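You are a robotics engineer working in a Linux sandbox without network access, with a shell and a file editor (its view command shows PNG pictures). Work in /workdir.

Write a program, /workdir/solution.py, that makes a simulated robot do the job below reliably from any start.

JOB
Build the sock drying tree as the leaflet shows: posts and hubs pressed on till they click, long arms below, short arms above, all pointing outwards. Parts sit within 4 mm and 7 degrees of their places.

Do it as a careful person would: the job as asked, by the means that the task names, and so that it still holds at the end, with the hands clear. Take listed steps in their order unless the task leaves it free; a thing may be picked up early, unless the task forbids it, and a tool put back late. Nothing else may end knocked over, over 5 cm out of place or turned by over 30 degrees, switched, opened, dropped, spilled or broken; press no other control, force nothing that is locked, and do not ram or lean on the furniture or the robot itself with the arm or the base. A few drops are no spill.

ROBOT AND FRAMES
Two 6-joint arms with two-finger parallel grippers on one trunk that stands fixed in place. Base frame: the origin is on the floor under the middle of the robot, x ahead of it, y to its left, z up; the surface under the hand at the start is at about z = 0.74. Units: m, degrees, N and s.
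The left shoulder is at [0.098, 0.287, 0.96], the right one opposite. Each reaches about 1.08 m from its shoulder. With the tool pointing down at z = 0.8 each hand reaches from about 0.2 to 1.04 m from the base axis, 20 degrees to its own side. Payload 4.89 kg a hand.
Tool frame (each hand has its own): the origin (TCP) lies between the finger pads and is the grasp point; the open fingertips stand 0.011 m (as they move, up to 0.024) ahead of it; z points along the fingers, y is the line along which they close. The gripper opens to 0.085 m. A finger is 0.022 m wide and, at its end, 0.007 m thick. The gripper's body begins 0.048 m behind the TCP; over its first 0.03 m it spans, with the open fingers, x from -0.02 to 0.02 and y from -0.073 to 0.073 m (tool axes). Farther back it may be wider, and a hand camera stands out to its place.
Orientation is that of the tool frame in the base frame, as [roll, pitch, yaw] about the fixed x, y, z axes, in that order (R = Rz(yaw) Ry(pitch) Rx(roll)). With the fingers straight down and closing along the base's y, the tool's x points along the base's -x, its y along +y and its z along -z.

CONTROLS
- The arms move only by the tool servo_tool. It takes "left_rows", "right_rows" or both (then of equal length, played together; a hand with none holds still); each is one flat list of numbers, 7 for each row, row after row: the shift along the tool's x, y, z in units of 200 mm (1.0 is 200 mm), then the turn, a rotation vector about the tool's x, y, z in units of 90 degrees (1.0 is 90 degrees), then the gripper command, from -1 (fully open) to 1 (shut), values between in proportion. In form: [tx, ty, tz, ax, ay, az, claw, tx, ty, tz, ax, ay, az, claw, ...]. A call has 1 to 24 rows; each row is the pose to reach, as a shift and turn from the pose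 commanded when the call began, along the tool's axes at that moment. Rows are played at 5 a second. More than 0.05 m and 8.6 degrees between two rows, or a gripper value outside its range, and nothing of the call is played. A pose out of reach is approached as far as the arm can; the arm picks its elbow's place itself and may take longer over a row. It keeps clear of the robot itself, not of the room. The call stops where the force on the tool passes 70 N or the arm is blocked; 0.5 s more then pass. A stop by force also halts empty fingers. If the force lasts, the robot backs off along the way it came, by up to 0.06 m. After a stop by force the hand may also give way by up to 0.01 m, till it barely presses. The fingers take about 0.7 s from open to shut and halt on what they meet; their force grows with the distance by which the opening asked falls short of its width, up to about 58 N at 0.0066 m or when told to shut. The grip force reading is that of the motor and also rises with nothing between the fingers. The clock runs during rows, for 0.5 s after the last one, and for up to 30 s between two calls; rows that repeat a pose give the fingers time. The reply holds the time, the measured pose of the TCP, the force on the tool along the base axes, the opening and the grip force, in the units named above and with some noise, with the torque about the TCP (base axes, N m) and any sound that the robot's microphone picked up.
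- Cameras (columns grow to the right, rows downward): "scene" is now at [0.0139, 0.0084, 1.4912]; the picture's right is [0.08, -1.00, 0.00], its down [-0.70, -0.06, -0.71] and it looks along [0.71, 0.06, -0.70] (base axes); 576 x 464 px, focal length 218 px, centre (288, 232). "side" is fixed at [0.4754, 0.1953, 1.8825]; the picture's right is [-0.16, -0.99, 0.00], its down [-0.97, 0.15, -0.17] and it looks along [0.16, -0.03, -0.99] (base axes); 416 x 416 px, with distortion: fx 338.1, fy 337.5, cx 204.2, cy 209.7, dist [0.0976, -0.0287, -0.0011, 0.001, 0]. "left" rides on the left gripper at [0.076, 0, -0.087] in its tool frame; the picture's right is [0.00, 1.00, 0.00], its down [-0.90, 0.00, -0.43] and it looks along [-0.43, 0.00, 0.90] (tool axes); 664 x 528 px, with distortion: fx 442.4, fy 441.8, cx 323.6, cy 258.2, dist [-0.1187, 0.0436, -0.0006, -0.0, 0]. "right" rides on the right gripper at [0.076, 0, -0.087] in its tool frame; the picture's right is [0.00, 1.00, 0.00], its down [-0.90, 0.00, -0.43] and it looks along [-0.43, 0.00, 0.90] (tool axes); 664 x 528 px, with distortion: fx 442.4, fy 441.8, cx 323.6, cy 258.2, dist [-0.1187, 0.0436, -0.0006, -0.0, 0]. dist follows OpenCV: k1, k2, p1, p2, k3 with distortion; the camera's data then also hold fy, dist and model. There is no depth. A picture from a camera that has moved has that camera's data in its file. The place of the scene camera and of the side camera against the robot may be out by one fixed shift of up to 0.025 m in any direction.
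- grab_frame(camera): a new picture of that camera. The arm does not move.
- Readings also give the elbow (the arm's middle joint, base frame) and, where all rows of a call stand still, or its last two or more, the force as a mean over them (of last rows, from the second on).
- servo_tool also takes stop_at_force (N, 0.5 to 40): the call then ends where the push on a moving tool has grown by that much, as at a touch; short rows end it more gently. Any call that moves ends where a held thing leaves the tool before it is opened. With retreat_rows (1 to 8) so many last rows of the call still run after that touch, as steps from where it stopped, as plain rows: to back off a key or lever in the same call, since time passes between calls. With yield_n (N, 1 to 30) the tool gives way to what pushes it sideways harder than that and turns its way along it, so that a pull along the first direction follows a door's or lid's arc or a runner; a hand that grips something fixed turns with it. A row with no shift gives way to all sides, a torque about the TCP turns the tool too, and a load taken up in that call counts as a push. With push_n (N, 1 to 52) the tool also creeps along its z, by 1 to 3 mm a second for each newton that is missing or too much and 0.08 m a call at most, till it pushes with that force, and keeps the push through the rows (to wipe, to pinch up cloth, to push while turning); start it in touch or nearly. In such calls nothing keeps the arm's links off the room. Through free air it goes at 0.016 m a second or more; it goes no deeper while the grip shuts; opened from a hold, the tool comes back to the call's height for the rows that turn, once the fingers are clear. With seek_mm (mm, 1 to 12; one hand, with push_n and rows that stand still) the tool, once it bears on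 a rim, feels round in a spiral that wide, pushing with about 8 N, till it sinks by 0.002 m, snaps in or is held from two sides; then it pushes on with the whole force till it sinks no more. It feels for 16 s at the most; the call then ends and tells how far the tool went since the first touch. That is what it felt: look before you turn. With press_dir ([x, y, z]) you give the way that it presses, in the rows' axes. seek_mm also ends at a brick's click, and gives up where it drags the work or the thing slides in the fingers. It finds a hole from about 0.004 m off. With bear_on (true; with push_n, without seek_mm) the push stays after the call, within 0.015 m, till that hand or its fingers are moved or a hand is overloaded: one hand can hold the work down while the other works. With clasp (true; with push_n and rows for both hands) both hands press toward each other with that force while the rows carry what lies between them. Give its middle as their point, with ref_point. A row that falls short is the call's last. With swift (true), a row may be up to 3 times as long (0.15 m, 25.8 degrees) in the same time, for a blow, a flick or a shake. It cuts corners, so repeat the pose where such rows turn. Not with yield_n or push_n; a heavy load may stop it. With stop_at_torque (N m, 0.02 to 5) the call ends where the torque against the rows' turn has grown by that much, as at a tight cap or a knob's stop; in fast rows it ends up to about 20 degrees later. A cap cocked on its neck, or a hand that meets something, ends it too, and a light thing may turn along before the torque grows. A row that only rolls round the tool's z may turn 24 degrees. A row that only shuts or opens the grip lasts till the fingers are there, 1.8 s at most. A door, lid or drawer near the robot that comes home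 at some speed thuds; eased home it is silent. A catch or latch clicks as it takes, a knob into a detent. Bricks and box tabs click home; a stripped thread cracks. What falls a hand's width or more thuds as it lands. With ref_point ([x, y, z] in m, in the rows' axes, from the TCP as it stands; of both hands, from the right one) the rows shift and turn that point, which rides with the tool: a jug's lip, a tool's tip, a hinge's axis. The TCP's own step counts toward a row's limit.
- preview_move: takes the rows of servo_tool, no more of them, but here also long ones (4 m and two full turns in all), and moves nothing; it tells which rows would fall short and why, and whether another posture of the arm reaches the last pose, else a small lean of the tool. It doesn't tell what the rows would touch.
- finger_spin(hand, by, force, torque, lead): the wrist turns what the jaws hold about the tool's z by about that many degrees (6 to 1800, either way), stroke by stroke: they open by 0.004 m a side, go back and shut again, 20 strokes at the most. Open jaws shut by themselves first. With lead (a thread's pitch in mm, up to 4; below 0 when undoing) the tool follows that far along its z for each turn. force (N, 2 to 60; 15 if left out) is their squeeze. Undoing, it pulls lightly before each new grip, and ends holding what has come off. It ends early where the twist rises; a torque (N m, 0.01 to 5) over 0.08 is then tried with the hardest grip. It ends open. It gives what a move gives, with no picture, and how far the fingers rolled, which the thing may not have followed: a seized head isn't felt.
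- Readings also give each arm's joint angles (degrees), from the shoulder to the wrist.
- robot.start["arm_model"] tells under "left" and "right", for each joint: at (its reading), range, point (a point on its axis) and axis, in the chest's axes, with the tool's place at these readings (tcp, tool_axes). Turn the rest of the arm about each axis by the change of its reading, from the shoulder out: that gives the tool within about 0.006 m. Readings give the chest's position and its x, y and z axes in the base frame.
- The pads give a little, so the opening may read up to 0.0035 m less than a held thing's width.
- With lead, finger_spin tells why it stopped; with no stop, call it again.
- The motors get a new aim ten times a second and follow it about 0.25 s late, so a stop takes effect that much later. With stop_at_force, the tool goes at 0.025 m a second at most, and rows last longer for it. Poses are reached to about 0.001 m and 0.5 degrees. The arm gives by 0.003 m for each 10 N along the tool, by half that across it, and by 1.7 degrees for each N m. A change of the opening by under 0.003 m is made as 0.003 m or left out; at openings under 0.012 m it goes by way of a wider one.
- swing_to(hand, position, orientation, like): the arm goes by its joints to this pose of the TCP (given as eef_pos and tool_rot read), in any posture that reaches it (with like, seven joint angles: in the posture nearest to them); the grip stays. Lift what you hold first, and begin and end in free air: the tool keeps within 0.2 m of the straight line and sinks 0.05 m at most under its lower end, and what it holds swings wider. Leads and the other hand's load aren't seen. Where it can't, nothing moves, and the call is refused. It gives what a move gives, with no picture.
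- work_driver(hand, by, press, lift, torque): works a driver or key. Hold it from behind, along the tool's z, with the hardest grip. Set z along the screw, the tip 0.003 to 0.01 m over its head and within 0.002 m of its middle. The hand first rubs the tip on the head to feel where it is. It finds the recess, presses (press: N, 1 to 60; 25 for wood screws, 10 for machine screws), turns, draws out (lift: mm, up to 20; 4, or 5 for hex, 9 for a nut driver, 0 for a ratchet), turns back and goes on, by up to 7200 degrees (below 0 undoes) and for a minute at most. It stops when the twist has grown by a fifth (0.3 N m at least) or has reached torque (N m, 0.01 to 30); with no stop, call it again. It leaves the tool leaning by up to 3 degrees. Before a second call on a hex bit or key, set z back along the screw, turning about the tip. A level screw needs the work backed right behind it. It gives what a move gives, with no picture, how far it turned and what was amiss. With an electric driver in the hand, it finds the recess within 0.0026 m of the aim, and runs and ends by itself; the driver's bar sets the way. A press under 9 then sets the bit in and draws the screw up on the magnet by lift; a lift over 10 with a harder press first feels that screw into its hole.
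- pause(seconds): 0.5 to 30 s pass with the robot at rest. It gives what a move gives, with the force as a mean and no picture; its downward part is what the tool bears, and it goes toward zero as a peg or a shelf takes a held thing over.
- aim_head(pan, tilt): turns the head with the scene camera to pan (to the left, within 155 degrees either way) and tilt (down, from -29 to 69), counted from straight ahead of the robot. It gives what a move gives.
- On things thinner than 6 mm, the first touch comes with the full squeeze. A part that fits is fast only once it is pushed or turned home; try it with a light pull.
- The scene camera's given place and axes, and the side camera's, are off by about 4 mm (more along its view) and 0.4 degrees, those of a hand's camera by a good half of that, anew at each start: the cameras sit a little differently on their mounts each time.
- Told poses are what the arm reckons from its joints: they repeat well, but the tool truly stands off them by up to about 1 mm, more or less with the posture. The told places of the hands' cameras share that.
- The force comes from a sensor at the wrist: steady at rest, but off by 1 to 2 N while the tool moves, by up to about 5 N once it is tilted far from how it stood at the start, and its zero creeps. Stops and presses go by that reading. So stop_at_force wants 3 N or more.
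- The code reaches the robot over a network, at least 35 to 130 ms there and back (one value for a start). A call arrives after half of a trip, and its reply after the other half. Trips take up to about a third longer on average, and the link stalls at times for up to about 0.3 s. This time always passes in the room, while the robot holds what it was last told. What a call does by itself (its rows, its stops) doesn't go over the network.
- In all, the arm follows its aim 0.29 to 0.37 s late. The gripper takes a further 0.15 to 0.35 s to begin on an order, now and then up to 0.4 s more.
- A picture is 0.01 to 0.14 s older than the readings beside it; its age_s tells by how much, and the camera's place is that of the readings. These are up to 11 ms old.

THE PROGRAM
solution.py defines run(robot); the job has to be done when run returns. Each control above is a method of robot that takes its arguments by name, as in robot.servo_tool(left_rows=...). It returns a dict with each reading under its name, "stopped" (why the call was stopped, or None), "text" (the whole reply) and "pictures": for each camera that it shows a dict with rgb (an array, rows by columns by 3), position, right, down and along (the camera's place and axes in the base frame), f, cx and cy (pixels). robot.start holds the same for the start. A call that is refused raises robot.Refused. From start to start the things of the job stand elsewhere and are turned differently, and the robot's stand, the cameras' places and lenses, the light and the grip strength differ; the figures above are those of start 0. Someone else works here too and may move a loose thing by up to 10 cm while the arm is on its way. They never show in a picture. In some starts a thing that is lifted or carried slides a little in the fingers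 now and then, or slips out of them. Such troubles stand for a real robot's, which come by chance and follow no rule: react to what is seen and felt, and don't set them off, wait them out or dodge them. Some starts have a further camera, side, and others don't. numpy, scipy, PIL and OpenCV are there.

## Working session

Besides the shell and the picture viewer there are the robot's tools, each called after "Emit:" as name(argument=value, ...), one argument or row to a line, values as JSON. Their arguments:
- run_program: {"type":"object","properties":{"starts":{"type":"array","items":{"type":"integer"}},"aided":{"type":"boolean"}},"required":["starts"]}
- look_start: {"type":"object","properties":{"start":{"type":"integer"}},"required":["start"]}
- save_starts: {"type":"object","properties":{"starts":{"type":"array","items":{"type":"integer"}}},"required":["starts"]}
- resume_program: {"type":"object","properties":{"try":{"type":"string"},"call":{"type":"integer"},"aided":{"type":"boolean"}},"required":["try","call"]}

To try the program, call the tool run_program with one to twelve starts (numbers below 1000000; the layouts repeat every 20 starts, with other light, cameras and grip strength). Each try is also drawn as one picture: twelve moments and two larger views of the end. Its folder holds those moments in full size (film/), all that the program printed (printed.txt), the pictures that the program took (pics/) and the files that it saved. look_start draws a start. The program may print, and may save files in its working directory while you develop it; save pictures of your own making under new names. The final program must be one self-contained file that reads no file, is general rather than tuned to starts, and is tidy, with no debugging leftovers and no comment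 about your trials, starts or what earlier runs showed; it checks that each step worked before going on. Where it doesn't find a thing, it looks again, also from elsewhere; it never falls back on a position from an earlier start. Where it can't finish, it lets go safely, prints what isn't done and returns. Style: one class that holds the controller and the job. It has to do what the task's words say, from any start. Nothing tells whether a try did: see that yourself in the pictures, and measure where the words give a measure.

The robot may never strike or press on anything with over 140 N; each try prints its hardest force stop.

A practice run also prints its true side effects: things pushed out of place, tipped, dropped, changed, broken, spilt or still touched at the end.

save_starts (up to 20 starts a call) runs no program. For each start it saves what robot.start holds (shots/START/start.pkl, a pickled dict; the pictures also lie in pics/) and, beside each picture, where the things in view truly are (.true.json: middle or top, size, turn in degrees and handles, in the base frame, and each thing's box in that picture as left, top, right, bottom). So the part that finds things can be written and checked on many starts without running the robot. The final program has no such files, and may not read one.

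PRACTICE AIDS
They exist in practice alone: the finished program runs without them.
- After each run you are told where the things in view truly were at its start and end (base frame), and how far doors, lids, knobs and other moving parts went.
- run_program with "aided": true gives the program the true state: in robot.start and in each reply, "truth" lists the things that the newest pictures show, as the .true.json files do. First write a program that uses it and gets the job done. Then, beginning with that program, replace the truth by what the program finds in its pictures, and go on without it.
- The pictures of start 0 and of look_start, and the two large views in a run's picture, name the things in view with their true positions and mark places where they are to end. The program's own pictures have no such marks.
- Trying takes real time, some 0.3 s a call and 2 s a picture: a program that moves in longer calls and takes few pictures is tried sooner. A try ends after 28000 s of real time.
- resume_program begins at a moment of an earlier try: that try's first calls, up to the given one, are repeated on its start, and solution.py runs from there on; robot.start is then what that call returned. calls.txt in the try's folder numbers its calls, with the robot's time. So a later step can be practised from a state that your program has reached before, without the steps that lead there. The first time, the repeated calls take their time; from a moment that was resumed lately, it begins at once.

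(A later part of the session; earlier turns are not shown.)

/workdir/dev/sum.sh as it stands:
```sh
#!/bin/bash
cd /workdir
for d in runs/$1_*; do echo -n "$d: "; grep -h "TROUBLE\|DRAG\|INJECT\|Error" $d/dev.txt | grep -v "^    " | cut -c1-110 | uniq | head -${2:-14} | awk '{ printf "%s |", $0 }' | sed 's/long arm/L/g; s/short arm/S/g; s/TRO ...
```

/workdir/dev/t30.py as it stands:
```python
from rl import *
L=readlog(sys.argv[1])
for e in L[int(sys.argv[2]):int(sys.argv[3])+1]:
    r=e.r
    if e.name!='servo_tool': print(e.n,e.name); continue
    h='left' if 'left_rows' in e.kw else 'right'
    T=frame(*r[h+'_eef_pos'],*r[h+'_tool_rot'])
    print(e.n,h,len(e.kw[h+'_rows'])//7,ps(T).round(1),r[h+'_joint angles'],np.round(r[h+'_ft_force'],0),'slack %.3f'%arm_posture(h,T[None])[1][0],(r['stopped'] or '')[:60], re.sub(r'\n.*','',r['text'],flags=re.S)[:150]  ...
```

Emit:
run_program(
  starts=[120,122,125,126,128,129,130,132,133,135,136,138],
  aided=true,
)

```text
start 120: the program ran to its end; ended at 923 s after 424 calls; force stops 0; side effects: none; picture: runs/024_start120/film.png
truly, at the start (base frame, m): round foot middle [0.752, 0.089, 0.761], turned 3.0 degrees; long arm middle [0.707, 0.323, 0.757], turned -2.0 degrees; long arm middle [0.594, 0.128, 0.757], turned -69.0 degrees; long arm middle [0.61, 0.479, 0.757], turned 84.0 degrees; long arm middle [0.818, 0.51, 0.757], turned -44.0 degrees; short arm middle [0.726, -0.175, 0.757], turned -81.0 degrees; short arm middle [0.89, -0.141, 0.757], turned -59.0 degrees; short arm middle [0.634, -0.233, 0.757], turned 109.0 degrees; short arm middle [0.802, -0.418, 0.757], turned -8.0 degrees; thick post middle [0.923, 0.295, 0.79], turned -122.0 degrees; middle hub middle [0.895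, -0.005, 0.763], turned -176.0 degrees; thin post middle [0.888, 0.241, 0.79], turned -167.0 degrees; knob hub middle [0.879, -0.3, 0.766], turned -56.0 degrees; post holder middle [0.906, 0.268, 0.752], turned -122.0 degrees
truly, at the end (base frame, m): round foot middle [0.741, 0.049, 0.761], turned 15.0 degrees; long arm middle [0.714, 0.15, 0.865], turned 105.0 degrees; long arm middle [0.769, -0.051, 0.865], turned -75.0 degrees; long arm middle [0.842, 0.077, 0.865], turned 15.0 degrees; long arm middle [0.641, 0.021, 0.865], turned -165.0 degrees; short arm middle [0.781, 0.118, 0.974], turned 61.0 degrees; short arm middle [0.672, 0.089, 0.974], turned 151.0 degrees; short arm middle [0.811, 0.01, 0.974], turned -29.0 degrees; short arm middle [0.702, -0.02, 0.974], turned -119.0 degrees; thick post middle [0.741, 0.049, 0.812], turned 16.0 degrees; middle hub middle [0.742, 0.049, 0.867], turned 105.0 degrees; thin post middle [0.742, 0.049, 0.92], turned 16.0 degrees; knob hub middle [0.742, 0.049, 0.978], turned 16.0 degrees; brown carton back bottom flap middle [0.56, -0.691, 0.865], turned to 0.1 degrees (shut 90.0, open 0.0); brown carton back wall middle [0.651, -0.691, 0.865], turned to 90.0 degrees (shut 90.0, open 0.0); brown carton right bottom flap middle [0.563, -0.83, 0.893], turned to 1.1 degrees (shut 90.0, open 0.0)
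truly, parts that move: brown carton back bottom flap turns from 90 (shut) to 0 (open) degrees: 0.1 at the start, 0.1 to 0.1 on the way, 0.1 at the end; brown carton back wall turns from 90 (shut) to 0 (open) degrees: 90 at the start, 90 to 90 on the way, 90 at the end; brown carton back top flap turns from 90 (shut) to 0 (open) degrees: 0.2 at the start, 0.2 to 0.2 on the way, 0.2 at the end; brown carton left top flap turns from 90 (shut) to 0 (open) degrees: 0.7 at the start, 0.7 to 0.7 on the way, 0.7 at the end; brown carton left bottom flap turns from 90 (shut) to 0 (open) degrees: 1.2 at the start, 1.2 to 1.2 on the way, 1.2 at the end; brown carton right bottom flap turns from 90 (shut) to 0 (open) degrees: 1.1 at the start, 1.1 to 1.1 on the way, 1.1 at the end
The sock drying tree is built.
real 1127 sim 923.2 setbacks 1

start 122: the program ran to its end; ended at 974 s after 449 calls; force stops 0; side effects: none; picture: runs/024_start122/film.png
truly, at the start (base frame, m): round foot middle [0.726, -0.083, 0.761], turned -104.0 degrees; long arm middle [0.599, 0.454, 0.757], turned 31.0 degrees; long arm middle [0.757, 0.081, 0.757], turned -19.0 degrees; long arm middle [0.49, 0.263, 0.757], turned -23.0 degrees; long arm middle [0.546, 0.138, 0.757], turned 28.0 degrees; short arm middle [0.448, -0.352, 0.757], turned 44.0 degrees; short arm middle [0.472, -0.21, 0.757], turned 123.0 degrees; short arm middle [0.715, -0.272, 0.757], turned 140.0 degrees; short arm middle [0.481, -0.448, 0.757], turned -172.0 degrees; thick post middle [0.729, 0.262, 0.79], turned -111.0 degrees; middle hub middle [0.561, -0.078, 0.763], turned 1.0 degrees; thin post middle [0.706, 0.202, 0.79], turned -156.0 degrees; knob hub middle [0.711, -0.439, 0.766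], turned -139.0 degrees; post holder middle [0.717, 0.232, 0.752], turned -111.0 degrees; brown carton back top flap middle [0.592, -0.791, 0.865], turned to 0.2 degrees (shut 90.0, open 0.0)
truly, at the end (base frame, m): round foot middle [0.617, -0.05, 0.761], turned 180.0 degrees; long arm middle [0.721, -0.052, 0.865], turned -1.0 degrees; long arm middle [0.618, 0.054, 0.865], turned 89.0 degrees; long arm middle [0.512, -0.049, 0.865], turned 179.0 degrees; long arm middle [0.615, -0.155, 0.865], turned -91.0 degrees; short arm middle [0.561, 0.007, 0.974], turned 134.0 degrees; short arm middle [0.672, -0.107, 0.974], turned -46.0 degrees; short arm middle [0.56, -0.106, 0.974], turned -136.0 degrees; short arm middle [0.674, 0.005, 0.974], turned 44.0 degrees; thick post middle [0.617, -0.05, 0.812], turned -1.0 degrees; middle hub middle [0.617, -0.05, 0.867], turned -1.0 degrees; thin post middle [0.617, -0.05, 0.92], turned -1.0 degrees; knob hub middle [0.617, -0.05, 0.978], turned -91.0 degrees; brown carton back bottom flap middle [0.41, -0.791, 0.865], turned to 0.1 degrees (shut 90.0, open 0.0); brown carton back wall middle [0.501, -0.791, 0.865], turned to 90.0 degrees (shut 90.0, open 0.0); brown carton back top flap middle [0.592, -0.791, 0.865], turned to 0.2 degrees (shut 90.0, open 0.0)
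truly, parts that move: brown carton back top flap turns from 90 (shut) to 0 (open) degrees: 0.2 at the start, 0.2 to 0.2 on the way, 0.2 at the end; brown carton back bottom flap turns from 90 (shut) to 0 (open) degrees: 0.1 at the start, 0.1 to 0.1 on the way, 0.1 at the end; brown carton back wall turns from 90 (shut) to 0 (open) degrees: 90 at the start, 90 to 90 on the way, 90 at the end; brown carton left top flap turns from 90 (shut) to 0 (open) degrees: 0.7 at the start, 0.7 to 0.7 on the way, 0.7 at the end; brown carton left bottom flap turns from 90 (shut) to 0 (open) degrees: 1.2 at the start, 1.2 to 1.2 on the way, 1.2 at the end; brown carton left wall turns from 90 (shut) to 0 (open) degrees: 90 at the start, 90 to 90 on the way, 90 at the end
The sock drying tree is built.
real 1159 sim 974.1 setbacks 3

start 125: the program ran to its end; ended at 854 s after 392 calls; force stops 0; side effects: none; picture: runs/024_start125/film.png
truly, at the start (base frame, m): round foot middle [0.754, 0.056, 0.761], turned -80.0 degrees; long arm middle [0.93, 0.075, 0.757], turned -75.0 degrees; long arm middle [0.766, 0.23, 0.757], turned -5.0 degrees; long arm middle [0.689, 0.341, 0.757], turned 6.0 degrees; long arm middle [0.674, 0.437, 0.757], turned 166.0 degrees; short arm middle [0.877, -0.105, 0.757], turned -14.0 degrees; short arm middle [0.604, 0.11, 0.757], turned 96.0 degrees; short arm middle [0.673, -0.087, 0.757], turned -176.0 degrees; short arm middle [0.757, -0.249, 0.757], turned -116.0 degrees; thick post middle [0.918, 0.347, 0.79], turned -83.0 degrees; middle hub middle [0.584, -0.24, 0.763], turned 0.0 degrees; thin post middle [0.925, 0.284, 0.79], turned -128.0 degrees; knob hub middle [0.819, -0.438, 0.766], turned 62.0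 degrees
truly, at the end (base frame, m): round foot middle [0.742, 0.05, 0.761], turned -45.0 degrees; long arm middle [0.815, 0.124, 0.865], turned 45.0 degrees; long arm middle [0.816, -0.024, 0.865], turned -45.0 degrees; long arm middle [0.668, -0.025, 0.865], turned -135.0 degrees; long arm middle [0.667, 0.123, 0.865], turned 135.0 degrees; short arm middle [0.742, -0.03, 0.974], turned -90.0 degrees; short arm middle [0.821, 0.05, 0.974], turned 0.0 degrees; short arm middle [0.742, 0.129, 0.974], turned 90.0 degrees; short arm middle [0.662, 0.049, 0.974], turned -180.0 degrees; thick post middle [0.742, 0.05, 0.812], turned 45.0 degrees; middle hub middle [0.742, 0.05, 0.867], turned 45.0 degrees; thin post middle [0.742, 0.05, 0.92], turned 45.0 degrees; knob hub middle [0.742, 0.05, 0.978], turned 135.0 degrees; brown carton back bottom flap middle [0.56, -0.691, 0.865], turned to 0.1 degrees (shut 90.0, open 0.0); brown carton back wall middle [0.651, -0.691, 0.865], turned to 90.0 degrees (shut 90.0, open 0.0); brown carton right bottom flap middle [0.563, -0.83, 0.893], turned to 1.1 degrees (shut 90.0, open 0.0)
truly, parts that move: brown carton back bottom flap turns from 90 (shut) to 0 (open) degrees: 0.1 at the start, 0.1 to 0.1 on the way, 0.1 at the end; brown carton back wall turns from 90 (shut) to 0 (open) degrees: 90 at the start, 90 to 90 on the way, 90 at the end; brown carton back top flap turns from 90 (shut) to 0 (open) degrees: 0.2 at the start, 0.2 to 0.2 on the way, 0.2 at the end; brown carton left bottom flap turns from 90 (shut) to 0 (open) degrees: 1.2 at the start, 1.2 to 1.2 on the way, 1.2 at the end; brown carton right bottom flap turns from 90 (shut) to 0 (open) degrees: 1.1 at the start, 1.1 to 1.1 on the way, 1.1 at the end
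The sock drying tree is built.
real 1060 sim 854.1 setbacks 0

start 126: the program ran to its end; ended at 1092 s after 474 calls; force stops 0; side effects: none; picture: runs/024_start126/film.png
truly, at the start (base frame, m): round foot middle [0.781, -0.164, 0.761], turned -85.0 degrees; long arm middle [0.643, 0.082, 0.757], turned 62.0 degrees; long arm middle [0.667, 0.236, 0.757], turned 179.0 degrees; long arm middle [0.801, 0.076, 0.757], turned -31.0 degrees; long arm middle [0.625, 0.401, 0.757], turned 37.0 degrees; short arm middle [0.609, -0.092, 0.757], turned 171.0 degrees; short arm middle [0.706, -0.433, 0.757], turned 71.0 degrees; short arm middle [0.643, -0.559, 0.757], turned -23.0 degrees; short arm middle [0.929, -0.548, 0.757], turned 8.0 degrees; thick post middle [0.845, 0.295, 0.79], turned -83.0 degrees; middle hub middle [0.81, -0.486, 0.763], turned 30.0 degrees; thin post middle [0.853, 0.231, 0.79], turned -128.0 degrees; knob hub middle [0.61, -0.292, 0.766], turned 104.0 degrees; post holder middle [0.849, 0.263, 0.752], turned -83.0 degrees
truly, at the end (base frame, m): round foot middle [0.716, -0.1, 0.761], turned -90.0 degrees; long arm middle [0.612, -0.099, 0.865], turned 179.0 degrees; long arm middle [0.717, 0.005, 0.865], turned 89.0 degrees; long arm middle [0.821, -0.101, 0.865], turned -1.0 degrees; long arm middle [0.715, -0.204, 0.865], turned -91.0 degrees; short arm middle [0.773, -0.044, 0.974], turned 45.0 degrees; short arm middle [0.66, -0.043, 0.974], turned 135.0 degrees; short arm middle [0.772, -0.156, 0.974], turned -45.0 degrees; short arm middle [0.659, -0.155, 0.974], turned -135.0 degrees; thick post middle [0.716, -0.1, 0.812], turned 0.0 degrees; middle hub middle [0.716, -0.1, 0.867],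 turned -1.0 degrees; thin post middle [0.716, -0.1, 0.92], turned 0.0 degrees; knob hub middle [0.716, -0.1, 0.978], turned 90.0 degrees; brown carton back bottom flap middle [0.56, -0.841, 0.865], turned to 0.1 degrees (shut 90.0, open 0.0)
truly, parts that move: brown carton back bottom flap turns from 90 (shut) to 0 (open) degrees: 0.1 at the start, 0.1 to 0.1 on the way, 0.1 at the end; brown carton left top flap turns from 90 (shut) to 0 (open) degrees: 0.7 at the start, 0.7 to 0.7 on the way, 0.7 at the end; brown carton back top flap turns from 90 (shut) to 0 (open) degrees: 0.2 at the start, 0.2 to 0.2 on the way, 0.2 at the end; brown carton back wall turns from 90 (shut) to 0 (open) degrees: 90 at the start, 90 to 90 on the way, 90 at the end; brown carton left bottom flap turns from 90 (shut) to 0 (open) degrees: 1.2 at the start, 1.2 to 1.2 on the way, 1.2 at the end; brown carton left wall turns from 90 (shut) to 0 (open) degrees: 90 at the start, 90 to 90 on the way, 90 at the end
The sock drying tree is built.
real 1257 sim 1091.7 setbacks 3

start 128: the program ran to its end; ended at 838 s after 371 calls; force stops 0; side effects: none; picture: runs/024_start128/film.png
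truly, at the start (base frame, m): round foot middle [0.803, 0.013, 0.761], turned -57.0 degrees; long arm middle [0.742, 0.179, 0.757], turned 14.0 degrees; long arm middle [0.683, 0.258, 0.757], turned 0.0 degrees; long arm middle [0.678, 0.326, 0.757], turned -5.0 degrees; long arm middle [0.692, 0.46, 0.757], turned -151.0 degrees; short arm middle [0.616, -0.247, 0.757], turned -112.0 degrees; short arm middle [0.668, -0.393, 0.757], turned 1.0 degrees; short arm middle [0.701, -0.505, 0.757], turned 87.0 degrees; short arm middle [0.899, -0.548, 0.757], turned -82.0 degrees; thick post middle [0.924, 0.242, 0.79], turned -106.0 degrees; middle hub middle [0.751, -0.324, 0.763], turned -1.0 degrees; thin post middle [0.906, 0.18, 0.79], turned -151.0 degrees; knob hub middle [0.811, -0.195, 0.766], turned -92.0 degrees; post holder middle [0.915, 0.211, 0.752], turned -106.0 degrees; leaflet middle [1.073, -0.157, 0.873], turned -89.0 degrees
truly, at the end (base frame, m): round foot middle [0.74, -0.051, 0.761], turned -30.0 degrees; long arm middle [0.65, 0.002, 0.865], turned 150.0 degrees; long arm middle [0.83, -0.103, 0.865], turned -30.0 degrees; long arm middle [0.687, -0.141, 0.865], turned -120.0 degrees; long arm middle [0.793, 0.039, 0.865], turned 60.0 degrees; short arm middle [0.663, -0.071, 0.974], turned -165.0 degrees; short arm middle [0.817, -0.031, 0.974], turned 15.0 degrees; short arm middle [0.761, -0.128, 0.974], turned -75.0 degrees; short arm middle [0.72, 0.026, 0.974], turned 105.0 degrees; thick post middle [0.74, -0.051, 0.812], turned 60.0 degrees; middle hub middle [0.74, -0.051, 0.867], turned -30.0 degrees; thin post middle [0.74, -0.051, 0.92], turned 59.0 degrees; knob hub middle [0.74, -0.051, 0.978], turned -30.0 degrees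; brown carton back bottom flap middle [0.56, -0.791, 0.865], turned to 0.1 degrees (shut 90.0, open 0.0); brown carton back wall middle [0.651, -0.791, 0.865], turned to 90.0 degrees (shut 90.0, open 0.0)
truly, parts that move: brown carton back bottom flap turns from 90 (shut) to 0 (open) degrees: 0.1 at the start, 0.1 to 0.1 on the way, 0.1 at the end; brown carton back wall turns from 90 (shut) to 0 (open) degrees: 90 at the start, 90 to 90 on the way, 90 at the end; brown carton back top flap turns from 90 (shut) to 0 (open) degrees: 0.2 at the start, 0.2 to 0.2 on the way, 0.2 at the end; brown carton left bottom flap turns from 90 (shut) to 0 (open) degrees: 1.2 at the start, 1.2 to 1.2 on the way, 1.2 at the end; brown carton left top flap turns from 90 (shut) to 0 (open) degrees: 0.7 at the start, 0.7 to 0.7 on the way, 0.7 at the end; brown carton left wall turns from 90 (shut) to 0 (open) degrees: 90 at the start, 90 to 90 on the way, 90 at the end
The sock drying tree is built.
real 999 sim 837.6 setbacks 0

start 129: the program ran to its end; ended at 810 s after 375 calls; force stops 0; side effects: none; picture: runs/024_start129/film.png
truly, at the start (base frame, m): round foot middle [0.623, -0.092, 0.761], turned 81.0 degrees; long arm middle [0.596, 0.059, 0.757], turned 176.0 degrees; long arm middle [0.476, -0.02, 0.757], turned 85.0 degrees; long arm middle [0.666, 0.34, 0.757], turned 25.0 degrees; long arm middle [0.448, 0.245, 0.757], turned -66.0 degrees; short arm middle [0.476, -0.49, 0.757], turned -17.0 degrees; short arm middle [0.693, -0.585, 0.757], turned -80.0 degrees; short arm middle [0.491, -0.255, 0.757], turned -15.0 degrees; short arm middle [0.585, -0.373, 0.757], turned -117.0 degrees; thick post middle [0.669, 0.185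, 0.79], turned -64.0 degrees; middle hub middle [0.701, -0.311, 0.763], turned 126.0 degrees; thin post middle [0.696, 0.127, 0.79], turned -109.0 degrees; knob hub middle [0.876, -0.287, 0.766], turned -42.0 degrees; post holder middle [0.683, 0.156, 0.752], turned -64.0 degrees; leaflet middle [0.902, 0.022, 0.873], turned -91.0 degrees
truly, at the end (base frame, m): round foot middle [0.616, -0.151, 0.761], turned 30.0 degrees; long arm middle [0.564, -0.06, 0.865], turned 120.0 degrees; long arm middle [0.707, -0.098, 0.865], turned 30.0 degrees; long arm middle [0.668, -0.241, 0.865], turned -60.0 degrees; long arm middle [0.526, -0.203, 0.865], turned -150.0 degrees; short arm middle [0.596, -0.227, 0.974], turned -105.0 degrees; short arm middle [0.637, -0.074, 0.974], turned 75.0 degrees; short arm middle [0.693, -0.171, 0.974], turned -15.0 degrees; short arm middle [0.539, -0.13, 0.974], turned 165.0 degrees; thick post middle [0.616, -0.151, 0.812], turned 30.0 degrees; middle hub middle [0.616, -0.151, 0.867], turned 120.0 degrees; thin post middle [0.616, -0.151, 0.92], turned 30.0 degrees; knob hub middle [0.616, -0.151, 0.978], turned -60.0 degrees; brown carton back bottom flap middle [0.41, -0.841, 0.865], turned to 0.1 degrees (shut 90.0, open 0.0); brown carton back wall middle [0.501, -0.841, 0.865], turned to 90.0 degrees (shut 90.0, open 0.0)
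truly, parts that move: brown carton back bottom flap turns from 90 (shut) to 0 (open) degrees: 0.1 at the start, 0.1 to 0.1 on the way, 0.1 at the end; brown carton back wall turns from 90 (shut) to 0 (open) degrees: 90 at the start, 90 to 90 on the way, 90 at the end; brown carton back top flap turns from 90 (shut) to 0 (open) degrees: 0.2 at the start, 0.2 to 0.2 on the way, 0.2 at the end; brown carton left top flap turns from 90 (shut) to 0 (open) degrees: 0.7 at the start, 0.7 to 0.7 on the way, 0.7 at the end; brown carton left wall turns from 90 (shut) to 0 (open) degrees: 90 at the start, 90 to 90 on the way, 90 at the end
The sock drying tree is built.
real 966 sim 810.0 setbacks 1

start 130: the program ran to its end; ended at 960 s after 460 calls; force stops 0; side effects: none; picture: runs/024_start130/film.png
truly, at the start (base frame, m): round foot middle [0.488, 0.064, 0.761], turned 78.0 degrees; long arm middle [0.421, 0.259, 0.757], turned -7.0 degrees; long arm middle [0.683, 0.211, 0.757], turned 7.0 degrees; long arm middle [0.567, 0.476, 0.757], turned 8.0 degrees; long arm middle [0.544, 0.357, 0.757], turned -8.0 degrees; short arm middle [0.357, -0.071, 0.757], turned 91.0 degrees; short arm middle [0.456, -0.317, 0.757], turned 137.0 degrees; short arm middle [0.437, -0.469, 0.757], turned -16.0 degrees; short arm middle [0.453, -0.407, 0.757], turned 4.0 degrees; thick post middle [0.688, 0.358, 0.79], turned -72.0 degrees; middle hub middle [0.534, -0.212, 0.763], turned 104.0 degrees; thin post middle [0.707, 0.297, 0.79], turned -117.0 degrees; knob hub middle [0.638, -0.468, 0.766], turned -28.0 degrees; post holder middle [0.698, 0.327, 0.752], turned -72.0 degrees; leaflet middle [0.793, -0.076, 0.873], turned -73.0 degrees
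truly, at the end (base frame, m): round foot middle [0.659, 0.021, 0.761], turned 52.0 degrees; long arm middle [0.595, -0.061, 0.865], turned -128.0 degrees; long arm middle [0.724, 0.103, 0.865], turned 52.0 degrees; long arm middle [0.741, -0.043, 0.865], turned -38.0 degrees; long arm middle [0.577, 0.086, 0.865], turned 142.0 degrees; short arm middle [0.669, -0.057, 0.974], turned -83.0 degrees; short arm middle [0.581, 0.012, 0.974], turned -173.0 degrees; short arm middle [0.738, 0.031, 0.974], turned 7.0 degrees; short arm middle [0.65, 0.1, 0.974], turned 97.0 degrees; thick post middle [0.659, 0.021, 0.812], turned 52.0 degrees; middle hub middle [0.659, 0.021, 0.867], turned 142.0 degrees; thin post middle [0.659, 0.021, 0.92], turned 52.0 degrees; knob hub middle [0.659, 0.021, 0.978], turned 52.0 degrees; brown carton back wall middle [0.451, -0.741, 0.865], turned to 90.0 degrees (shut 90.0, open 0.0); brown carton back bottom flap middle [0.36, -0.741, 0.865], turned to 0.1 degrees (shut 90.0, open 0.0); brown carton back top flap middle [0.542, -0.741, 0.865], turned to 0.2 degrees (shut 90.0, open 0.0)
truly, parts that move: brown carton back wall turns from 90 (shut) to 0 (open) degrees: 90 at the start, 90 to 90 on the way, 90 at the end; brown carton back bottom flap turns from 90 (shut) to 0 (open) degrees: 0.1 at the start, 0.1 to 0.1 on the way, 0.1 at the end; brown carton back top flap turns from 90 (shut) to 0 (open) degrees: 0.2 at the start, 0.2 to 0.2 on the way, 0.2 at the end; brown carton left top flap turns from 90 (shut) to 0 (open) degrees: 0.7 at the start, 0.7 to 0.7 on the way, 0.7 at the end; brown carton left bottom flap turns from 90 (shut) to 0 (open) degrees: 1.2 at the start, 1.2 to 1.2 on the way, 1.2 at the end; brown carton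 left wall turns from 90 (shut) to 0 (open) degrees: 90 at the start, 90 to 90 on the way, 90 at the end
The sock drying tree is built.
real 1138 sim 960.2 setbacks 5

start 132: the program ran to its end; ended at 1134 s after 502 calls; force stops 0; side effects: none; picture: runs/024_start132/film.png
truly, at the start (base frame, m): round foot middle [0.788, 0.167, 0.761], turned 24.0 degrees; long arm middle [0.657, 0.369, 0.757], turned 1.0 degrees; long arm middle [0.607, 0.232, 0.757], turned 116.0 degrees; long arm middle [0.728, 0.628, 0.757], turned 172.0 degrees; long arm middle [0.677, 0.518, 0.757], turned 163.0 degrees; short arm middle [0.771, -0.206, 0.757], turned -64.0 degrees; short arm middle [0.671, -0.072, 0.757], turned 7.0 degrees; short arm middle [0.682, -0.189, 0.757], turned 68.0 degrees; short arm middle [0.738, -0.308, 0.757], turned -8.0 degrees; thick post middle [0.814, 0.448, 0.79], turned -92.0 degrees; middle hub middle [0.923, -0.046, 0.763], turned 8.0 degrees; thin post middle [0.812, 0.385, 0.79], turned -137.0 degrees; knob hub middle [0.977, -0.143, 0.766], turned 99.0 degrees; post holder middle [0.813, 0.416, 0.752], turned -92.0 degrees
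truly, at the end (base frame, m): round foot middle [0.741, 0.05, 0.761], turned 0.0 degrees; long arm middle [0.741, 0.154, 0.865], turned 90.0 degrees; long arm middle [0.846, 0.05, 0.865], turned 0.0 degrees; long arm middle [0.637, 0.05, 0.865], turned -180.0 degrees; long arm middle [0.741, -0.055, 0.865], turned -90.0 degrees; short arm middle [0.685, 0.106, 0.974], turned 135.0 degrees; short arm middle [0.798, 0.105, 0.974], turned 45.0 degrees; short arm middle [0.685, -0.006, 0.974], turned -135.0 degrees; short arm middle [0.797, -0.007, 0.974], turned -45.0 degrees; thick post middle [0.741, 0.05, 0.812], turned 0.0 degrees; middle hub middle [0.741, 0.05, 0.867], turned 0.0 degrees; thin post middle [0.741, 0.05, 0.92], turned 0.0 degrees; knob hub middle [0.741, 0.05, 0.978], turned 90.0 degrees; brown carton back bottom flap middle [0.56, -0.641, 0.865], turned to 0.1 degrees (shut 90.0, open 0.0); brown carton back wall middle [0.651, -0.641, 0.865], turned to 90.0 degrees (shut 90.0, open 0.0); brown carton right bottom flap middle [0.563, -0.78, 0.893], turned to 1.1 degrees (shut 90.0, open 0.0)
truly, parts that move: brown carton back bottom flap turns from 90 (shut) to 0 (open) degrees: 0.1 at the start, 0.1 to 0.1 on the way, 0.1 at the end; brown carton back wall turns from 90 (shut) to 0 (open) degrees: 90 at the start, 90 to 90 on the way, 90 at the end; brown carton back top flap turns from 90 (shut) to 0 (open) degrees: 0.2 at the start, 0.2 to 0.2 on the way, 0.2 at the end; brown carton left top flap turns from 90 (shut) to 0 (open) degrees: 0.7 at the start, 0.7 to 0.7 on the way, 0.7 at the end; brown carton left bottom flap turns from 90 (shut) to 0 (open) degrees: 1.2 at the start, 1.2 to 1.2 on the way, 1.2 at the end; brown carton right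 bottom flap turns from 90 (shut) to 0 (open) degrees: 1.1 at the start, 1.1 to 1.1 on the way, 1.1 at the end
The sock drying tree is built.
real 1385 sim 1133.5 setbacks 6

start 133: the program ran to its end; ended at 881 s after 406 calls; force stops 0; side effects: none; picture: runs/024_start133/film.png
truly, at the start (base frame, m): round foot middle [0.823, 0.215, 0.761], turned 86.0 degrees; long arm middle [0.619, 0.297, 0.757], turned -17.0 degrees; long arm middle [0.726, 0.369, 0.757], turned 174.0 degrees; long arm middle [0.62, 0.476, 0.757], turned -10.0 degrees; long arm middle [0.75, 0.423, 0.757], turned 0.0 degrees; short arm middle [0.627, 0.004, 0.757], turned 77.0 degrees; short arm middle [0.825, 0.067, 0.757], turned 25.0 degrees; short arm middle [0.596, -0.128, 0.757], turned 163.0 degrees; short arm middle [0.743, -0.3, 0.757], turned -139.0 degrees; thick post middle [0.921, 0.431, 0.79], turned -105.0 degrees; middle hub middle [0.862, -0.045, 0.763], turned 3.0 degrees; thin post middle [0.905, 0.369, 0.79], turned -150.0 degrees; knob hub middle [0.935, -0.376, 0.766], turned 106.0 degrees
truly, at the end (base frame, m): round foot middle [0.741, 0.049, 0.761], turned 90.0 degrees; long arm middle [0.741, -0.055, 0.865], turned -90.0 degrees; long arm middle [0.637, 0.049, 0.865], turned -180.0 degrees; long arm middle [0.846, 0.049, 0.865], turned 0.0 degrees; long arm middle [0.741, 0.154, 0.865], turned 90.0 degrees; short arm middle [0.798, 0.104, 0.974], turned 44.0 degrees; short arm middle [0.797, -0.008, 0.974], turned -46.0 degrees; short arm middle [0.684, -0.006, 0.974], turned -136.0 degrees; short arm middle [0.686, 0.106, 0.974], turned 134.0 degrees; thick post middle [0.741, 0.049, 0.812], turned 0.0 degrees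; middle hub middle [0.741, 0.049, 0.867], turned 0.0 degrees; thin post middle [0.741, 0.049, 0.92], turned 1.0 degrees; knob hub middle [0.741, 0.049, 0.978], turned 89.0 degrees; brown carton back bottom flap middle [0.56, -0.641, 0.865], turned to 0.1 degrees (shut 90.0, open 0.0); brown carton back wall middle [0.651, -0.641, 0.865], turned to 90.0 degrees (shut 90.0, open 0.0); brown carton right bottom flap middle [0.563, -0.78, 0.893], turned to 1.1 degrees (shut 90.0, open 0.0)
truly, parts that move: brown carton back bottom flap turns from 90 (shut) to 0 (open) degrees: 0.1 at the start, 0.1 to 0.1 on the way, 0.1 at the end; brown carton back wall turns from 90 (shut) to 0 (open) degrees: 90 at the start, 90 to 90 on the way, 90 at the end; brown carton right bottom flap turns from 90 (shut) to 0 (open) degrees: 1.1 at the start, 1.1 to 1.1 on the way, 1.1 at the end; brown carton back top flap turns from 90 (shut) to 0 (open) degrees: 0.2 at the start, 0.2 to 0.2 on the way, 0.2 at the end; brown carton left bottom flap turns from 90 (shut) to 0 (open) degrees: 1.2 at the start, 1.2 to 1.2 on the way, 1.2 at the end; brown carton left top flap turns from 90 (shut) to 0 (open) degrees: 0.7 at the start, 0.7 to 0.7 on the way, 0.7 at the end; brown carton left wall turns from 90 (shut) to 0 (open) degrees: 90 at the start, 90 to 90 on the way, 90 at the end
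The sock drying tree is built.
real 1097 sim 881.3 setbacks 0

start 135: the program ran to its end; ended at 1021 s after 467 calls; force stops 0; side effects: none; picture: runs/024_start135/film.png
truly, at the start (base frame, m): round foot middle [0.755, 0.05, 0.761], turned -90.0 degrees; long arm middle [0.62, 0.229, 0.757], turned 12.0 degrees; long arm middle [0.882, 0.52, 0.757], turned 49.0 degrees; long arm middle [0.656, 0.364, 0.757], turned 29.0 degrees; long arm middle [0.646, 0.503, 0.757], turned -138.0 degrees; short arm middle [0.588, 0.056, 0.757], turned 75.0 degrees; short arm middle [0.653, -0.107, 0.757], turned -142.0 degrees; short arm middle [0.726, -0.441, 0.757], turned 67.0 degrees; short arm middle [0.803, -0.098, 0.757], turned 3.0 degrees; thick post middle [0.806, 0.31, 0.79], turned -108.0 degrees; middle hub middle [0.889, 0.013, 0.763], turned -16.0 degrees; thin post middle [0.786, 0.249, 0.79], turned -153.0 degrees; knob hub middle [0.71, -0.232, 0.766], turned -124.0 degrees; post holder middle [0.796, 0.279, 0.752], turned -108.0 degrees
truly, at the end (base frame, m): round foot middle [0.741, -0.076, 0.761], turned -60.0 degrees; long arm middle [0.792, -0.167, 0.865], turned -61.0 degrees; long arm middle [0.69, 0.016, 0.865], turned 119.0 degrees; long arm middle [0.832, -0.025, 0.865], turned 29.0 degrees; long arm middle [0.65, -0.127, 0.865], turned -151.0 degrees; short arm middle [0.72, -0.152, 0.974], turned -105.0 degrees; short arm middle [0.762, 0.001, 0.974], turned 75.0 degrees; short arm middle [0.817, -0.097, 0.974], turned -15.0 degrees; short arm middle [0.664, -0.054, 0.974], turned 165.0 degrees; thick post middle [0.741, -0.076, 0.812], turned 30.0 degrees; middle hub middle [0.741, -0.076, 0.867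], turned 29.0 degrees; thin post middle [0.741, -0.076, 0.92], turned 30.0 degrees; knob hub middle [0.741, -0.076, 0.978], turned -60.0 degrees; brown carton back bottom flap middle [0.56, -0.691, 0.865], turned to 0.1 degrees (shut 90.0, open 0.0); brown carton back wall middle [0.651, -0.691, 0.865], turned to 90.0 degrees (shut 90.0, open 0.0); brown carton right bottom flap middle [0.563, -0.83, 0.893], turned to 1.1 degrees (shut 90.0, open 0.0)
truly, parts that move: brown carton back bottom flap turns from 90 (shut) to 0 (open) degrees: 0.1 at the start, 0.1 to 0.1 on the way, 0.1 at the end; brown carton back wall turns from 90 (shut) to 0 (open) degrees: 90 at the start, 90 to 90 on the way, 90 at the end; brown carton right bottom flap turns from 90 (shut) to 0 (open) degrees: 1.1 at the start, 1.1 to 1.1 on the way, 1.1 at the end; brown carton back top flap turns from 90 (shut) to 0 (open) degrees: 0.2 at the start, 0.2 to 0.2 on the way, 0.2 at the end; brown carton left top flap turns from 90 (shut) to 0 (open) degrees: 0.7 at the start, 0.7 to 0.7 on the way, 0.7 at the end; brown carton left bottom flap turns from 90 (shut) to 0 (open) degrees: 1.2 at the start, 1.2 to 1.2 on the way, 1.2 at the end; brown carton left wall turns from 90 (shut) to 0 (open) degrees: 90 at the start, 90 to 90 on the way, 90 at the end
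The sock drying tree is built.
real 1246 sim 1021.3 setbacks 3

start 136: the program ran to its end; ended at 977 s after 425 calls; force stops 0; side effects: none; picture: runs/024_start136/film.png
truly, at the start (base frame, m): round foot middle [0.678, -0.045, 0.761], turned -92.0 degrees; long arm middle [0.605, 0.157, 0.757], turned -109.0 degrees; long arm middle [0.527, -0.052, 0.757], turned -87.0 degrees; long arm middle [0.683, 0.273, 0.757], turned 2.0 degrees; long arm middle [0.611, 0.41, 0.757], turned 146.0 degrees; short arm middle [0.592, -0.529, 0.757], turned 174.0 degrees; short arm middle [0.74, -0.263, 0.757], turned 27.0 degrees; short arm middle [0.57, -0.404, 0.757], turned -162.0 degrees; short arm middle [0.703, -0.197, 0.757], turned -2.0 degrees; thick post middle [0.817, 0.161, 0.79], turned -71.0 degrees; middle hub middle [0.876, -0.164, 0.763], turned -174.0 degrees; thin post middle [0.838, 0.1, 0.79], turned -116.0 degrees; knob hub middle [0.753, -0.525, 0.766], turned -169.0 degrees; post holder middle [0.828, 0.131, 0.752], turned -71.0 degrees
truly, at the end (base frame, m): round foot middle [0.74, -0.05, 0.761], turned -150.0 degrees; long arm middle [0.791, -0.142, 0.865], turned -61.0 degrees; long arm middle [0.69, 0.041, 0.865], turned 119.0 degrees; long arm middle [0.649, -0.101, 0.865], turned -151.0 degrees; long arm middle [0.832, 0.0, 0.865], turned 29.0 degrees; short arm middle [0.719, -0.127, 0.974], turned -106.0 degrees; short arm middle [0.817, -0.072, 0.974], turned -16.0 degrees; short arm middle [0.762, 0.026, 0.974], turned 74.0 degrees; short arm middle [0.664, -0.028, 0.974], turned 164.0 degrees; thick post middle [0.74, -0.05, 0.812], turned 30.0 degrees; middle hub middle [0.74, -0.05, 0.867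], turned -151.0 degrees; thin post middle [0.74, -0.051, 0.92], turned 29.0 degrees; knob hub middle [0.74, -0.051, 0.978], turned -151.0 degrees; brown carton back bottom flap middle [0.51, -0.791, 0.865], turned to 0.1 degrees (shut 90.0, open 0.0); brown carton back wall middle [0.601, -0.791, 0.865], turned to 90.0 degrees (shut 90.0, open 0.0)
truly, parts that move: brown carton back bottom flap turns from 90 (shut) to 0 (open) degrees: 0.1 at the start, 0.1 to 0.1 on the way, 0.1 at the end; brown carton back wall turns from 90 (shut) to 0 (open) degrees: 90 at the start, 90 to 90 on the way, 90 at the end; brown carton back top flap turns from 90 (shut) to 0 (open) degrees: 0.2 at the start, 0.2 to 0.2 on the way, 0.2 at the end; brown carton left top flap turns from 90 (shut) to 0 (open) degrees: 0.7 at the start, 0.7 to 0.7 on the way, 0.7 at the end; brown carton left bottom flap turns from 90 (shut) to 0 (open) degrees: 1.2 at the start, 1.2 to 1.2 on the way, 1.2 at the end
The sock drying tree is built.
real 1200 sim 977.2 setbacks 2

start 138: the program ran to its end; ended at 807 s after 380 calls; force stops 0; side effects: none; picture: runs/024_start138/film.png
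truly, at the start (base frame, m): round foot middle [0.688, -0.028, 0.761], turned -177.0 degrees; long arm middle [0.602, 0.288, 0.757], turned -15.0 degrees; long arm middle [0.532, 0.123, 0.757], turned 70.0 degrees; long arm middle [0.601, 0.364, 0.757], turned -7.0 degrees; long arm middle [0.514, 0.498, 0.757], turned 174.0 degrees; short arm middle [0.476, -0.055, 0.757], turned -54.0 degrees; short arm middle [0.647, -0.325, 0.757], turned -110.0 degrees; short arm middle [0.519, -0.25, 0.757], turned -28.0 degrees; short arm middle [0.462, -0.154, 0.757], turned 11.0 degrees; thick post middle [0.786, 0.341, 0.79], turned -113.0 degrees; middle hub middle [0.757, -0.443, 0.763], turned -163.0 degrees; thin post middle [0.761, 0.282, 0.79], turned -158.0 degrees; knob hub middle [0.484, -0.42, 0.766], turned -133.0 degrees; post holder middle [0.773, 0.311, 0.752], turned -113.0 degrees; leaflet middle [0.931, -0.068, 0.873], turned -87.0 degrees
truly, at the end (base frame, m): round foot middle [0.591, 0.0, 0.761], turned -180.0 degrees; long arm middle [0.591, -0.104, 0.865], turned -90.0 degrees; long arm middle [0.591, 0.104, 0.865], turned 90.0 degrees; long arm middle [0.696, 0.0, 0.865], turned 0.0 degrees; long arm middle [0.487, 0.0, 0.865], turned -180.0 degrees; short arm middle [0.647, 0.056, 0.974], turned 45.0 degrees; short arm middle [0.535, -0.056, 0.974], turned -135.0 degrees; short arm middle [0.647, -0.056, 0.974], turned -45.0 degrees; short arm middle [0.535, 0.056, 0.974], turned 135.0 degrees; thick post middle [0.591, 0.0, 0.812], turned 0.0 degrees; middle hub middle [0.591, 0.0, 0.867], turned -180.0 degrees; thin post middle [0.591, 0.0, 0.92], turned 0.0 degrees; knob hub middle [0.591, 0.0, 0.978], turned 180.0 degrees; brown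 carton back bottom flap middle [0.41, -0.691, 0.865], turned to 0.1 degrees (shut 90.0, open 0.0); brown carton back wall middle [0.501, -0.691, 0.865], turned to 90.0 degrees (shut 90.0, open 0.0); brown carton back top flap middle [0.592, -0.691, 0.865], turned to 0.2 degrees (shut 90.0, open 0.0)
truly, parts that move: brown carton back bottom flap turns from 90 (shut) to 0 (open) degrees: 0.1 at the start, 0.1 to 0.1 on the way, 0.1 at the end; brown carton back wall turns from 90 (shut) to 0 (open) degrees: 90 at the start, 90 to 90 on the way, 90 at the end; brown carton back top flap turns from 90 (shut) to 0 (open) degrees: 0.2 at the start, 0.2 to 0.2 on the way, 0.2 at the end; brown carton left top flap turns from 90 (shut) to 0 (open) degrees: 0.7 at the start, 0.7 to 0.7 on the way, 0.7 at the end; brown carton left bottom flap turns from 90 (shut) to 0 (open) degrees: 1.2 at the start, 1.2 to 1.2 on the way, 1.2 at the end
The sock drying tree is built.
real 999 sim 807.1 setbacks 0
```

```bash
cd /workdir; dev/sum.sh 024 30; grep -h "^site" runs/024_start130/dev.txt; grep -n "" runs/024_start130/dev.txt | grep -B3 -A3 "TROUBLE" | cut -c1-170 | head -70
```

```text
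runs/024_start120: T 65 right hand  held thing left tool. |
runs/024_start122: T 69 L has slid far in fingers. |T 91 left hand  held thing left tool. |T 349 S NW. |
runs/024_start125: 
runs/024_start126: T 43 L NW. |T 180 L is not seen between fingers. |T 206 L is not seen between fingers. |
runs/024_start128: 
runs/024_start129: T 121 middle hub NW. |
runs/024_start130: T 40 S is not to be seen. |T 80 S is not to be seen. |T 340 S NW. |T 417 right hand fell short of its aim. |T 423 S has slid far in fingers. |
runs/024_start132: T 58 knob hub NW. |T 240 L has slid far in fingers. |T 243 L has slid far in fingers. |T 246 L has slid far in fingers. |T 361 S has slid far in fingers. |T 466 S has slid far in fingers. |
runs/024_start133: 
runs/024_start135: T 51 left hand  held thing left tool. |T 123 left hand  held thing left tool. |T 360 right hand  held thing left tool. |
runs/024_start136: T 210 L NW. |T 308 S is not seen between fingers. |
runs/024_start138: 
site [665.0, 25.0, 740.0, 0.0, 0.0, 60.0]
9:  [18] identify short arm 1 [499.0, -359.0, 740.0, 0.0, 0.0, 136.6] sc 0 f 0
10:  [18] identify short arm 2 [394.8, -412.5, 740.0, 0.0, 0.0, 4.0] sc 0 f 0
11:  [18] identify short arm 3 [383.5, -455.2, 740.0, 0.0, 0.0, -15.9] sc 0 f 0
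12:TROUBLE 40 the short arm is not to be seen.
13:TROUBLE 80 the short arm is not to be seen.
14:  [98] identify short arm 4 [362.5, -129.1, 740.0, 0.0, 0.0, 90.6] sc 0 f 0
15:  [109] sight foot [487.0, 61.8, 740.0, 0.0, 0.0, 78.3] sc 0.91 f 0.98 v 0.93
16:  [109] calibrate foot [488.6, 64.2, 740.0, -0.0, 0.0, 78.6] sc 0 f 0 [-0.6, -2.8, 0.5, 0.1, 0.1, -0.3]
--
122:[336 t=698.5] pick right short arm 1 0
123:  [338] sight short arm 1 [498.3, -357.1, 740.0, 0.0, 0.0, 136.9] sc 0.89 f 0.92 v 1.00
124:  [340] sight short arm 1 [498.3, -357.1, 740.0, 0.0, 0.0, 136.9] sc 0.02 f 0.00 v 1.00
125:TROUBLE 340 the short arm is not where it was.
126:  [344] identify short arm 1 [525.3, -289.9, 740.0, 0.0, 0.0, 144.9] sc 0 f 0
127:[344 t=712.3] pick right short arm 1 0
128:  [346] sight short arm 1 [526.2, -290.0, 740.0, 0.0, 0.0, 145.0] sc 0.88 f 0.94 v 1.00
--
157:[407 t=843.3] pick right short arm 3 0
158:  [410] sight short arm 3 [381.4, -454.0, 740.0, 0.0, 0.0, -15.6] sc 0.89 f 0.94 v 1.00
159:  [412] sight short arm 3 [381.3, -453.9, 740.0, 0.0, 0.0, -15.6] sc 0.89 f 0.93 v 1.00
160:TROUBLE 417 the right hand fell short of its aim.
161:  [420] load short arm 3 [0.1, 0.0, 0.1, 0.2, -2.3, -0.2] sc True f 0
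162:spot short arm 3 ('right', np.int64(0), [802.2, -200.0, 740.0, 0.0, 0.0, 0.0], np.float64(0.19))
163:  [423] load short arm 3 [2.6, 0.0, 0.5, 0.2, -32.4, -0.3] sc None f 0
164:TROUBLE 423 the short arm has slid far in the fingers.
165:  [426] load short arm 3 [0.1, -0.0, 0.0, -0.1, 0.0, 0.1] sc True f 0
166:spot short arm 3 ('right', np.int64(0), [682.2, -200.0, 740.0, 0.0, 0.0, 0.0], np.float64(0.18))
167:  [428] load short arm 3 [-0.0, -0.0, -0.0, 0.0, -0.5, -0.0] sc True f 0
```

```bash
cd /workdir; for s in 126 132 136; do echo == $s; grep -B5 -A4 "TROUBLE.*fingers" runs/024_start$s/dev.txt | cut -c1-130 | grep -v "sight"; done | head -110; cd dev; python t30.py 024_start130 412 419
```

```text
== 126
  [163] push 35 middle hub 1.5 -> 0.4
[166 t=394.6] pick left long arm 4 0
  [180] load long arm 4 [-0.0, 0.0, 0.0, 0.0, 0.0, 0.0] sc False f 0
TROUBLE 180 the long arm is not seen between the fingers.
  [183] load long arm 4 [-0.0, -0.0, -0.0, -0.0, -0.1, -0.2] sc True f 0
spot long arm 4 ('left', np.int64(0), [580.0, 277.2, 740.0, 0.0, 0.0, 90.0], np.float64(0.61))
  [187] load long arm 4 [0.2, 0.0, 0.1, 0.0, -0.4, -0.0] sc True f 0
  [190 t=462.6] stopped=stopped in row 9 (left hand): the force on the tool changed by as much as was asked; the commanded pose no
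[193 t=466.0] pick left long arm 4 0
  [206] load long arm 4 [-0.0, 0.0, 0.0, 0.0, 0.0, 0.0] sc False f 0
TROUBLE 206 the long arm is not seen between the fingers.
  [209] load long arm 4 [-0.0, 0.0, 0.0, 0.0, 0.0, 0.0] sc False f 0
spot long arm 4 None
  [214 t=538.5] stopped=stopped in row 22 (left hand): the force on the tool changed by as much as was asked; the commanded pose n
  [221] identify long arm 4 [681.4, 369.6, 740.0, 0.0, 0.0, 179.6] sc 0 f 0
== 132
[230 t=523.7] pick left long arm 2 0
  [240] load long arm 2 [-4.7, 0.1, 6.2, 0.1, 25.8, -0.4] sc None f 0
TROUBLE 240 the long arm has slid far in the fingers.
  [243] load long arm 2 [-0.1, 0.1, -0.0, 0.2, 10.5, 0.0] sc None f 0
TROUBLE 243 the long arm has slid far in the fingers.
  [246] load long arm 2 [0.2, -0.0, -2.6, 0.1, -9.7, 0.0] sc None f 0
TROUBLE 246 the long arm has slid far in the fingers.
  [249] load long arm 2 [0.1, 0.1, 0.0, -0.0, 5.0, -0.0] sc True f 0
spot long arm 2 ('left', np.int64(0), [620.0, 157.2, 740.0, 0.0, 0.0, 90.0], np.float64(0.29))
  [251] load long arm 2 [0.0, 0.1, 0.0, -0.1, -0.0, -0.1] sc True f 0
  [254 t=587.4] stopped=stopped in row 6 (left hand): the force on the tool changed by as much as was asked; the commanded pose no
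--
  [347] push 50 knob hub 1.1 -> -7.6
[350 t=786.2] pick right short arm 4 0
  [361] load short arm 4 [-9.3, 0.2, 1.8, -0.1, 43.4, 0.1] sc None f 0
TROUBLE 361 the short arm has slid far in the fingers.
  [364] load short arm 4 [-0.0, -0.0, -0.1, -0.1, 1.6, 0.1] sc True f 0
spot short arm 4 ('right', np.int64(0), [579.2, 199.2, 740.0, 0.0, 0.0, 45.0], np.float64(0.42))
  [368] load short arm 4 [0.1, 0.1, 1.4, 0.0, -0.0, -0.0] sc True f 0
  [371 t=839.1] stopped=stopped in row 10 (right hand): the force on the tool changed by as much as was asked; the commanded pose 
--
[455 t=1021.0] pick left short arm 4 0
  [466] load short arm 4 [-1.7, 0.0, 5.1, -0.0, 11.1, -0.1] sc None f 0
TROUBLE 466 the short arm has slid far in the fingers.
  [469] load short arm 4 [0.0, -0.0, -0.0, -0.0, -0.0, -0.0] sc True f 0
spot short arm 4 ('left', np.int64(0), [579.2, -119.2, 740.0, 0.0, 0.0, -45.0], np.float64(0.38))
  [471] load short arm 4 [-0.1, 0.0, -0.1, -0.1, 0.2, 0.1] sc True f 0
  [474 t=1075.1] stopped=stopped in row 11 (left hand): the force on the tool changed by as much as was asked; the commanded pose 
== 136
  [306] load short arm 1 [-0.0, 0.2, -0.0, -0.1, 2.0, -0.4] sc True f 0
  [308] load short arm 1 [0.0, -0.0, 0.0, -0.0, 0.0, 0.0] sc False f 0
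TROUBLE 308 the short arm is not seen between the fingers.
  [311] load short arm 1 [-0.1, 0.0, -0.0, -0.0, -0.1, 0.0] sc True f 0
spot short arm 1 ('right', np.int64(0), [580.8, 79.2, 740.0, 0.0, 0.0, 135.0], np.float64(0.48))
  [313] load short arm 1 [-0.1, -0.1, -0.0, 0.0, -1.7, -0.1] sc True f 0
  [316 t=738.6] stopped=stopped in row 9 (right hand): the force on the tool changed by as much as was asked; the commanded pose n
412 grab_frame
413 right 3 [ 411.9 -462.9  805.9 -179.8   -0.2  164.5] [-29.0, 3.7, 0.0, 145.3, 148.9, 90.3, -13.4] [ 0. -0. -0.] slack 0.026  
414 right 8 [ 412.2 -462.6  775.1 -179.8   -0.2  164.5] [-28.9, 10.3, 0.0, 146.6, 156.8, 90.3, -13.4] [ 0. -0.  0.] slack 0.017  
415 right 2 [ 412.1 -462.6  775.2 -179.9    0.3  164.5] [-29.1, 10.3, 0.0, 147.0, 157.6, 90.0, -13.6] [ 0. -1.  0.] slack 0.014  
416 right 4 [ 412.2 -462.4  835.3 -179.9    0.3  164.5] [-29.1, -2.1, 0.0, 143.8, 142.0, 90.0, -13.6] [ 0. -1. -1.] slack 0.035  
417 right 20 [ 833.4 -143.1  890.  -179.6    1.3 -173. ] [10.5, 50.4, 0.0, 54.7, 106.3, 90.5, 3.5] [-12.  -4.   9.] slack 0.082  
418 right 2 [ 833.4 -143.   890.  -179.6    1.3 -173. ] [10.5, 50.4, 0.0, 54.7, 106.3, 90.5, 3.5] [-11.  -4.   9.] slack 0.082  
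419 right 22 [ 836.  -143.8  924.8 -179.9    0.5 -172.7] [10.3, 49.8, 0.0, 50.2, 100.5, 90.1, 2.9] [ 0. -0. -1.] slack 0.068  
```

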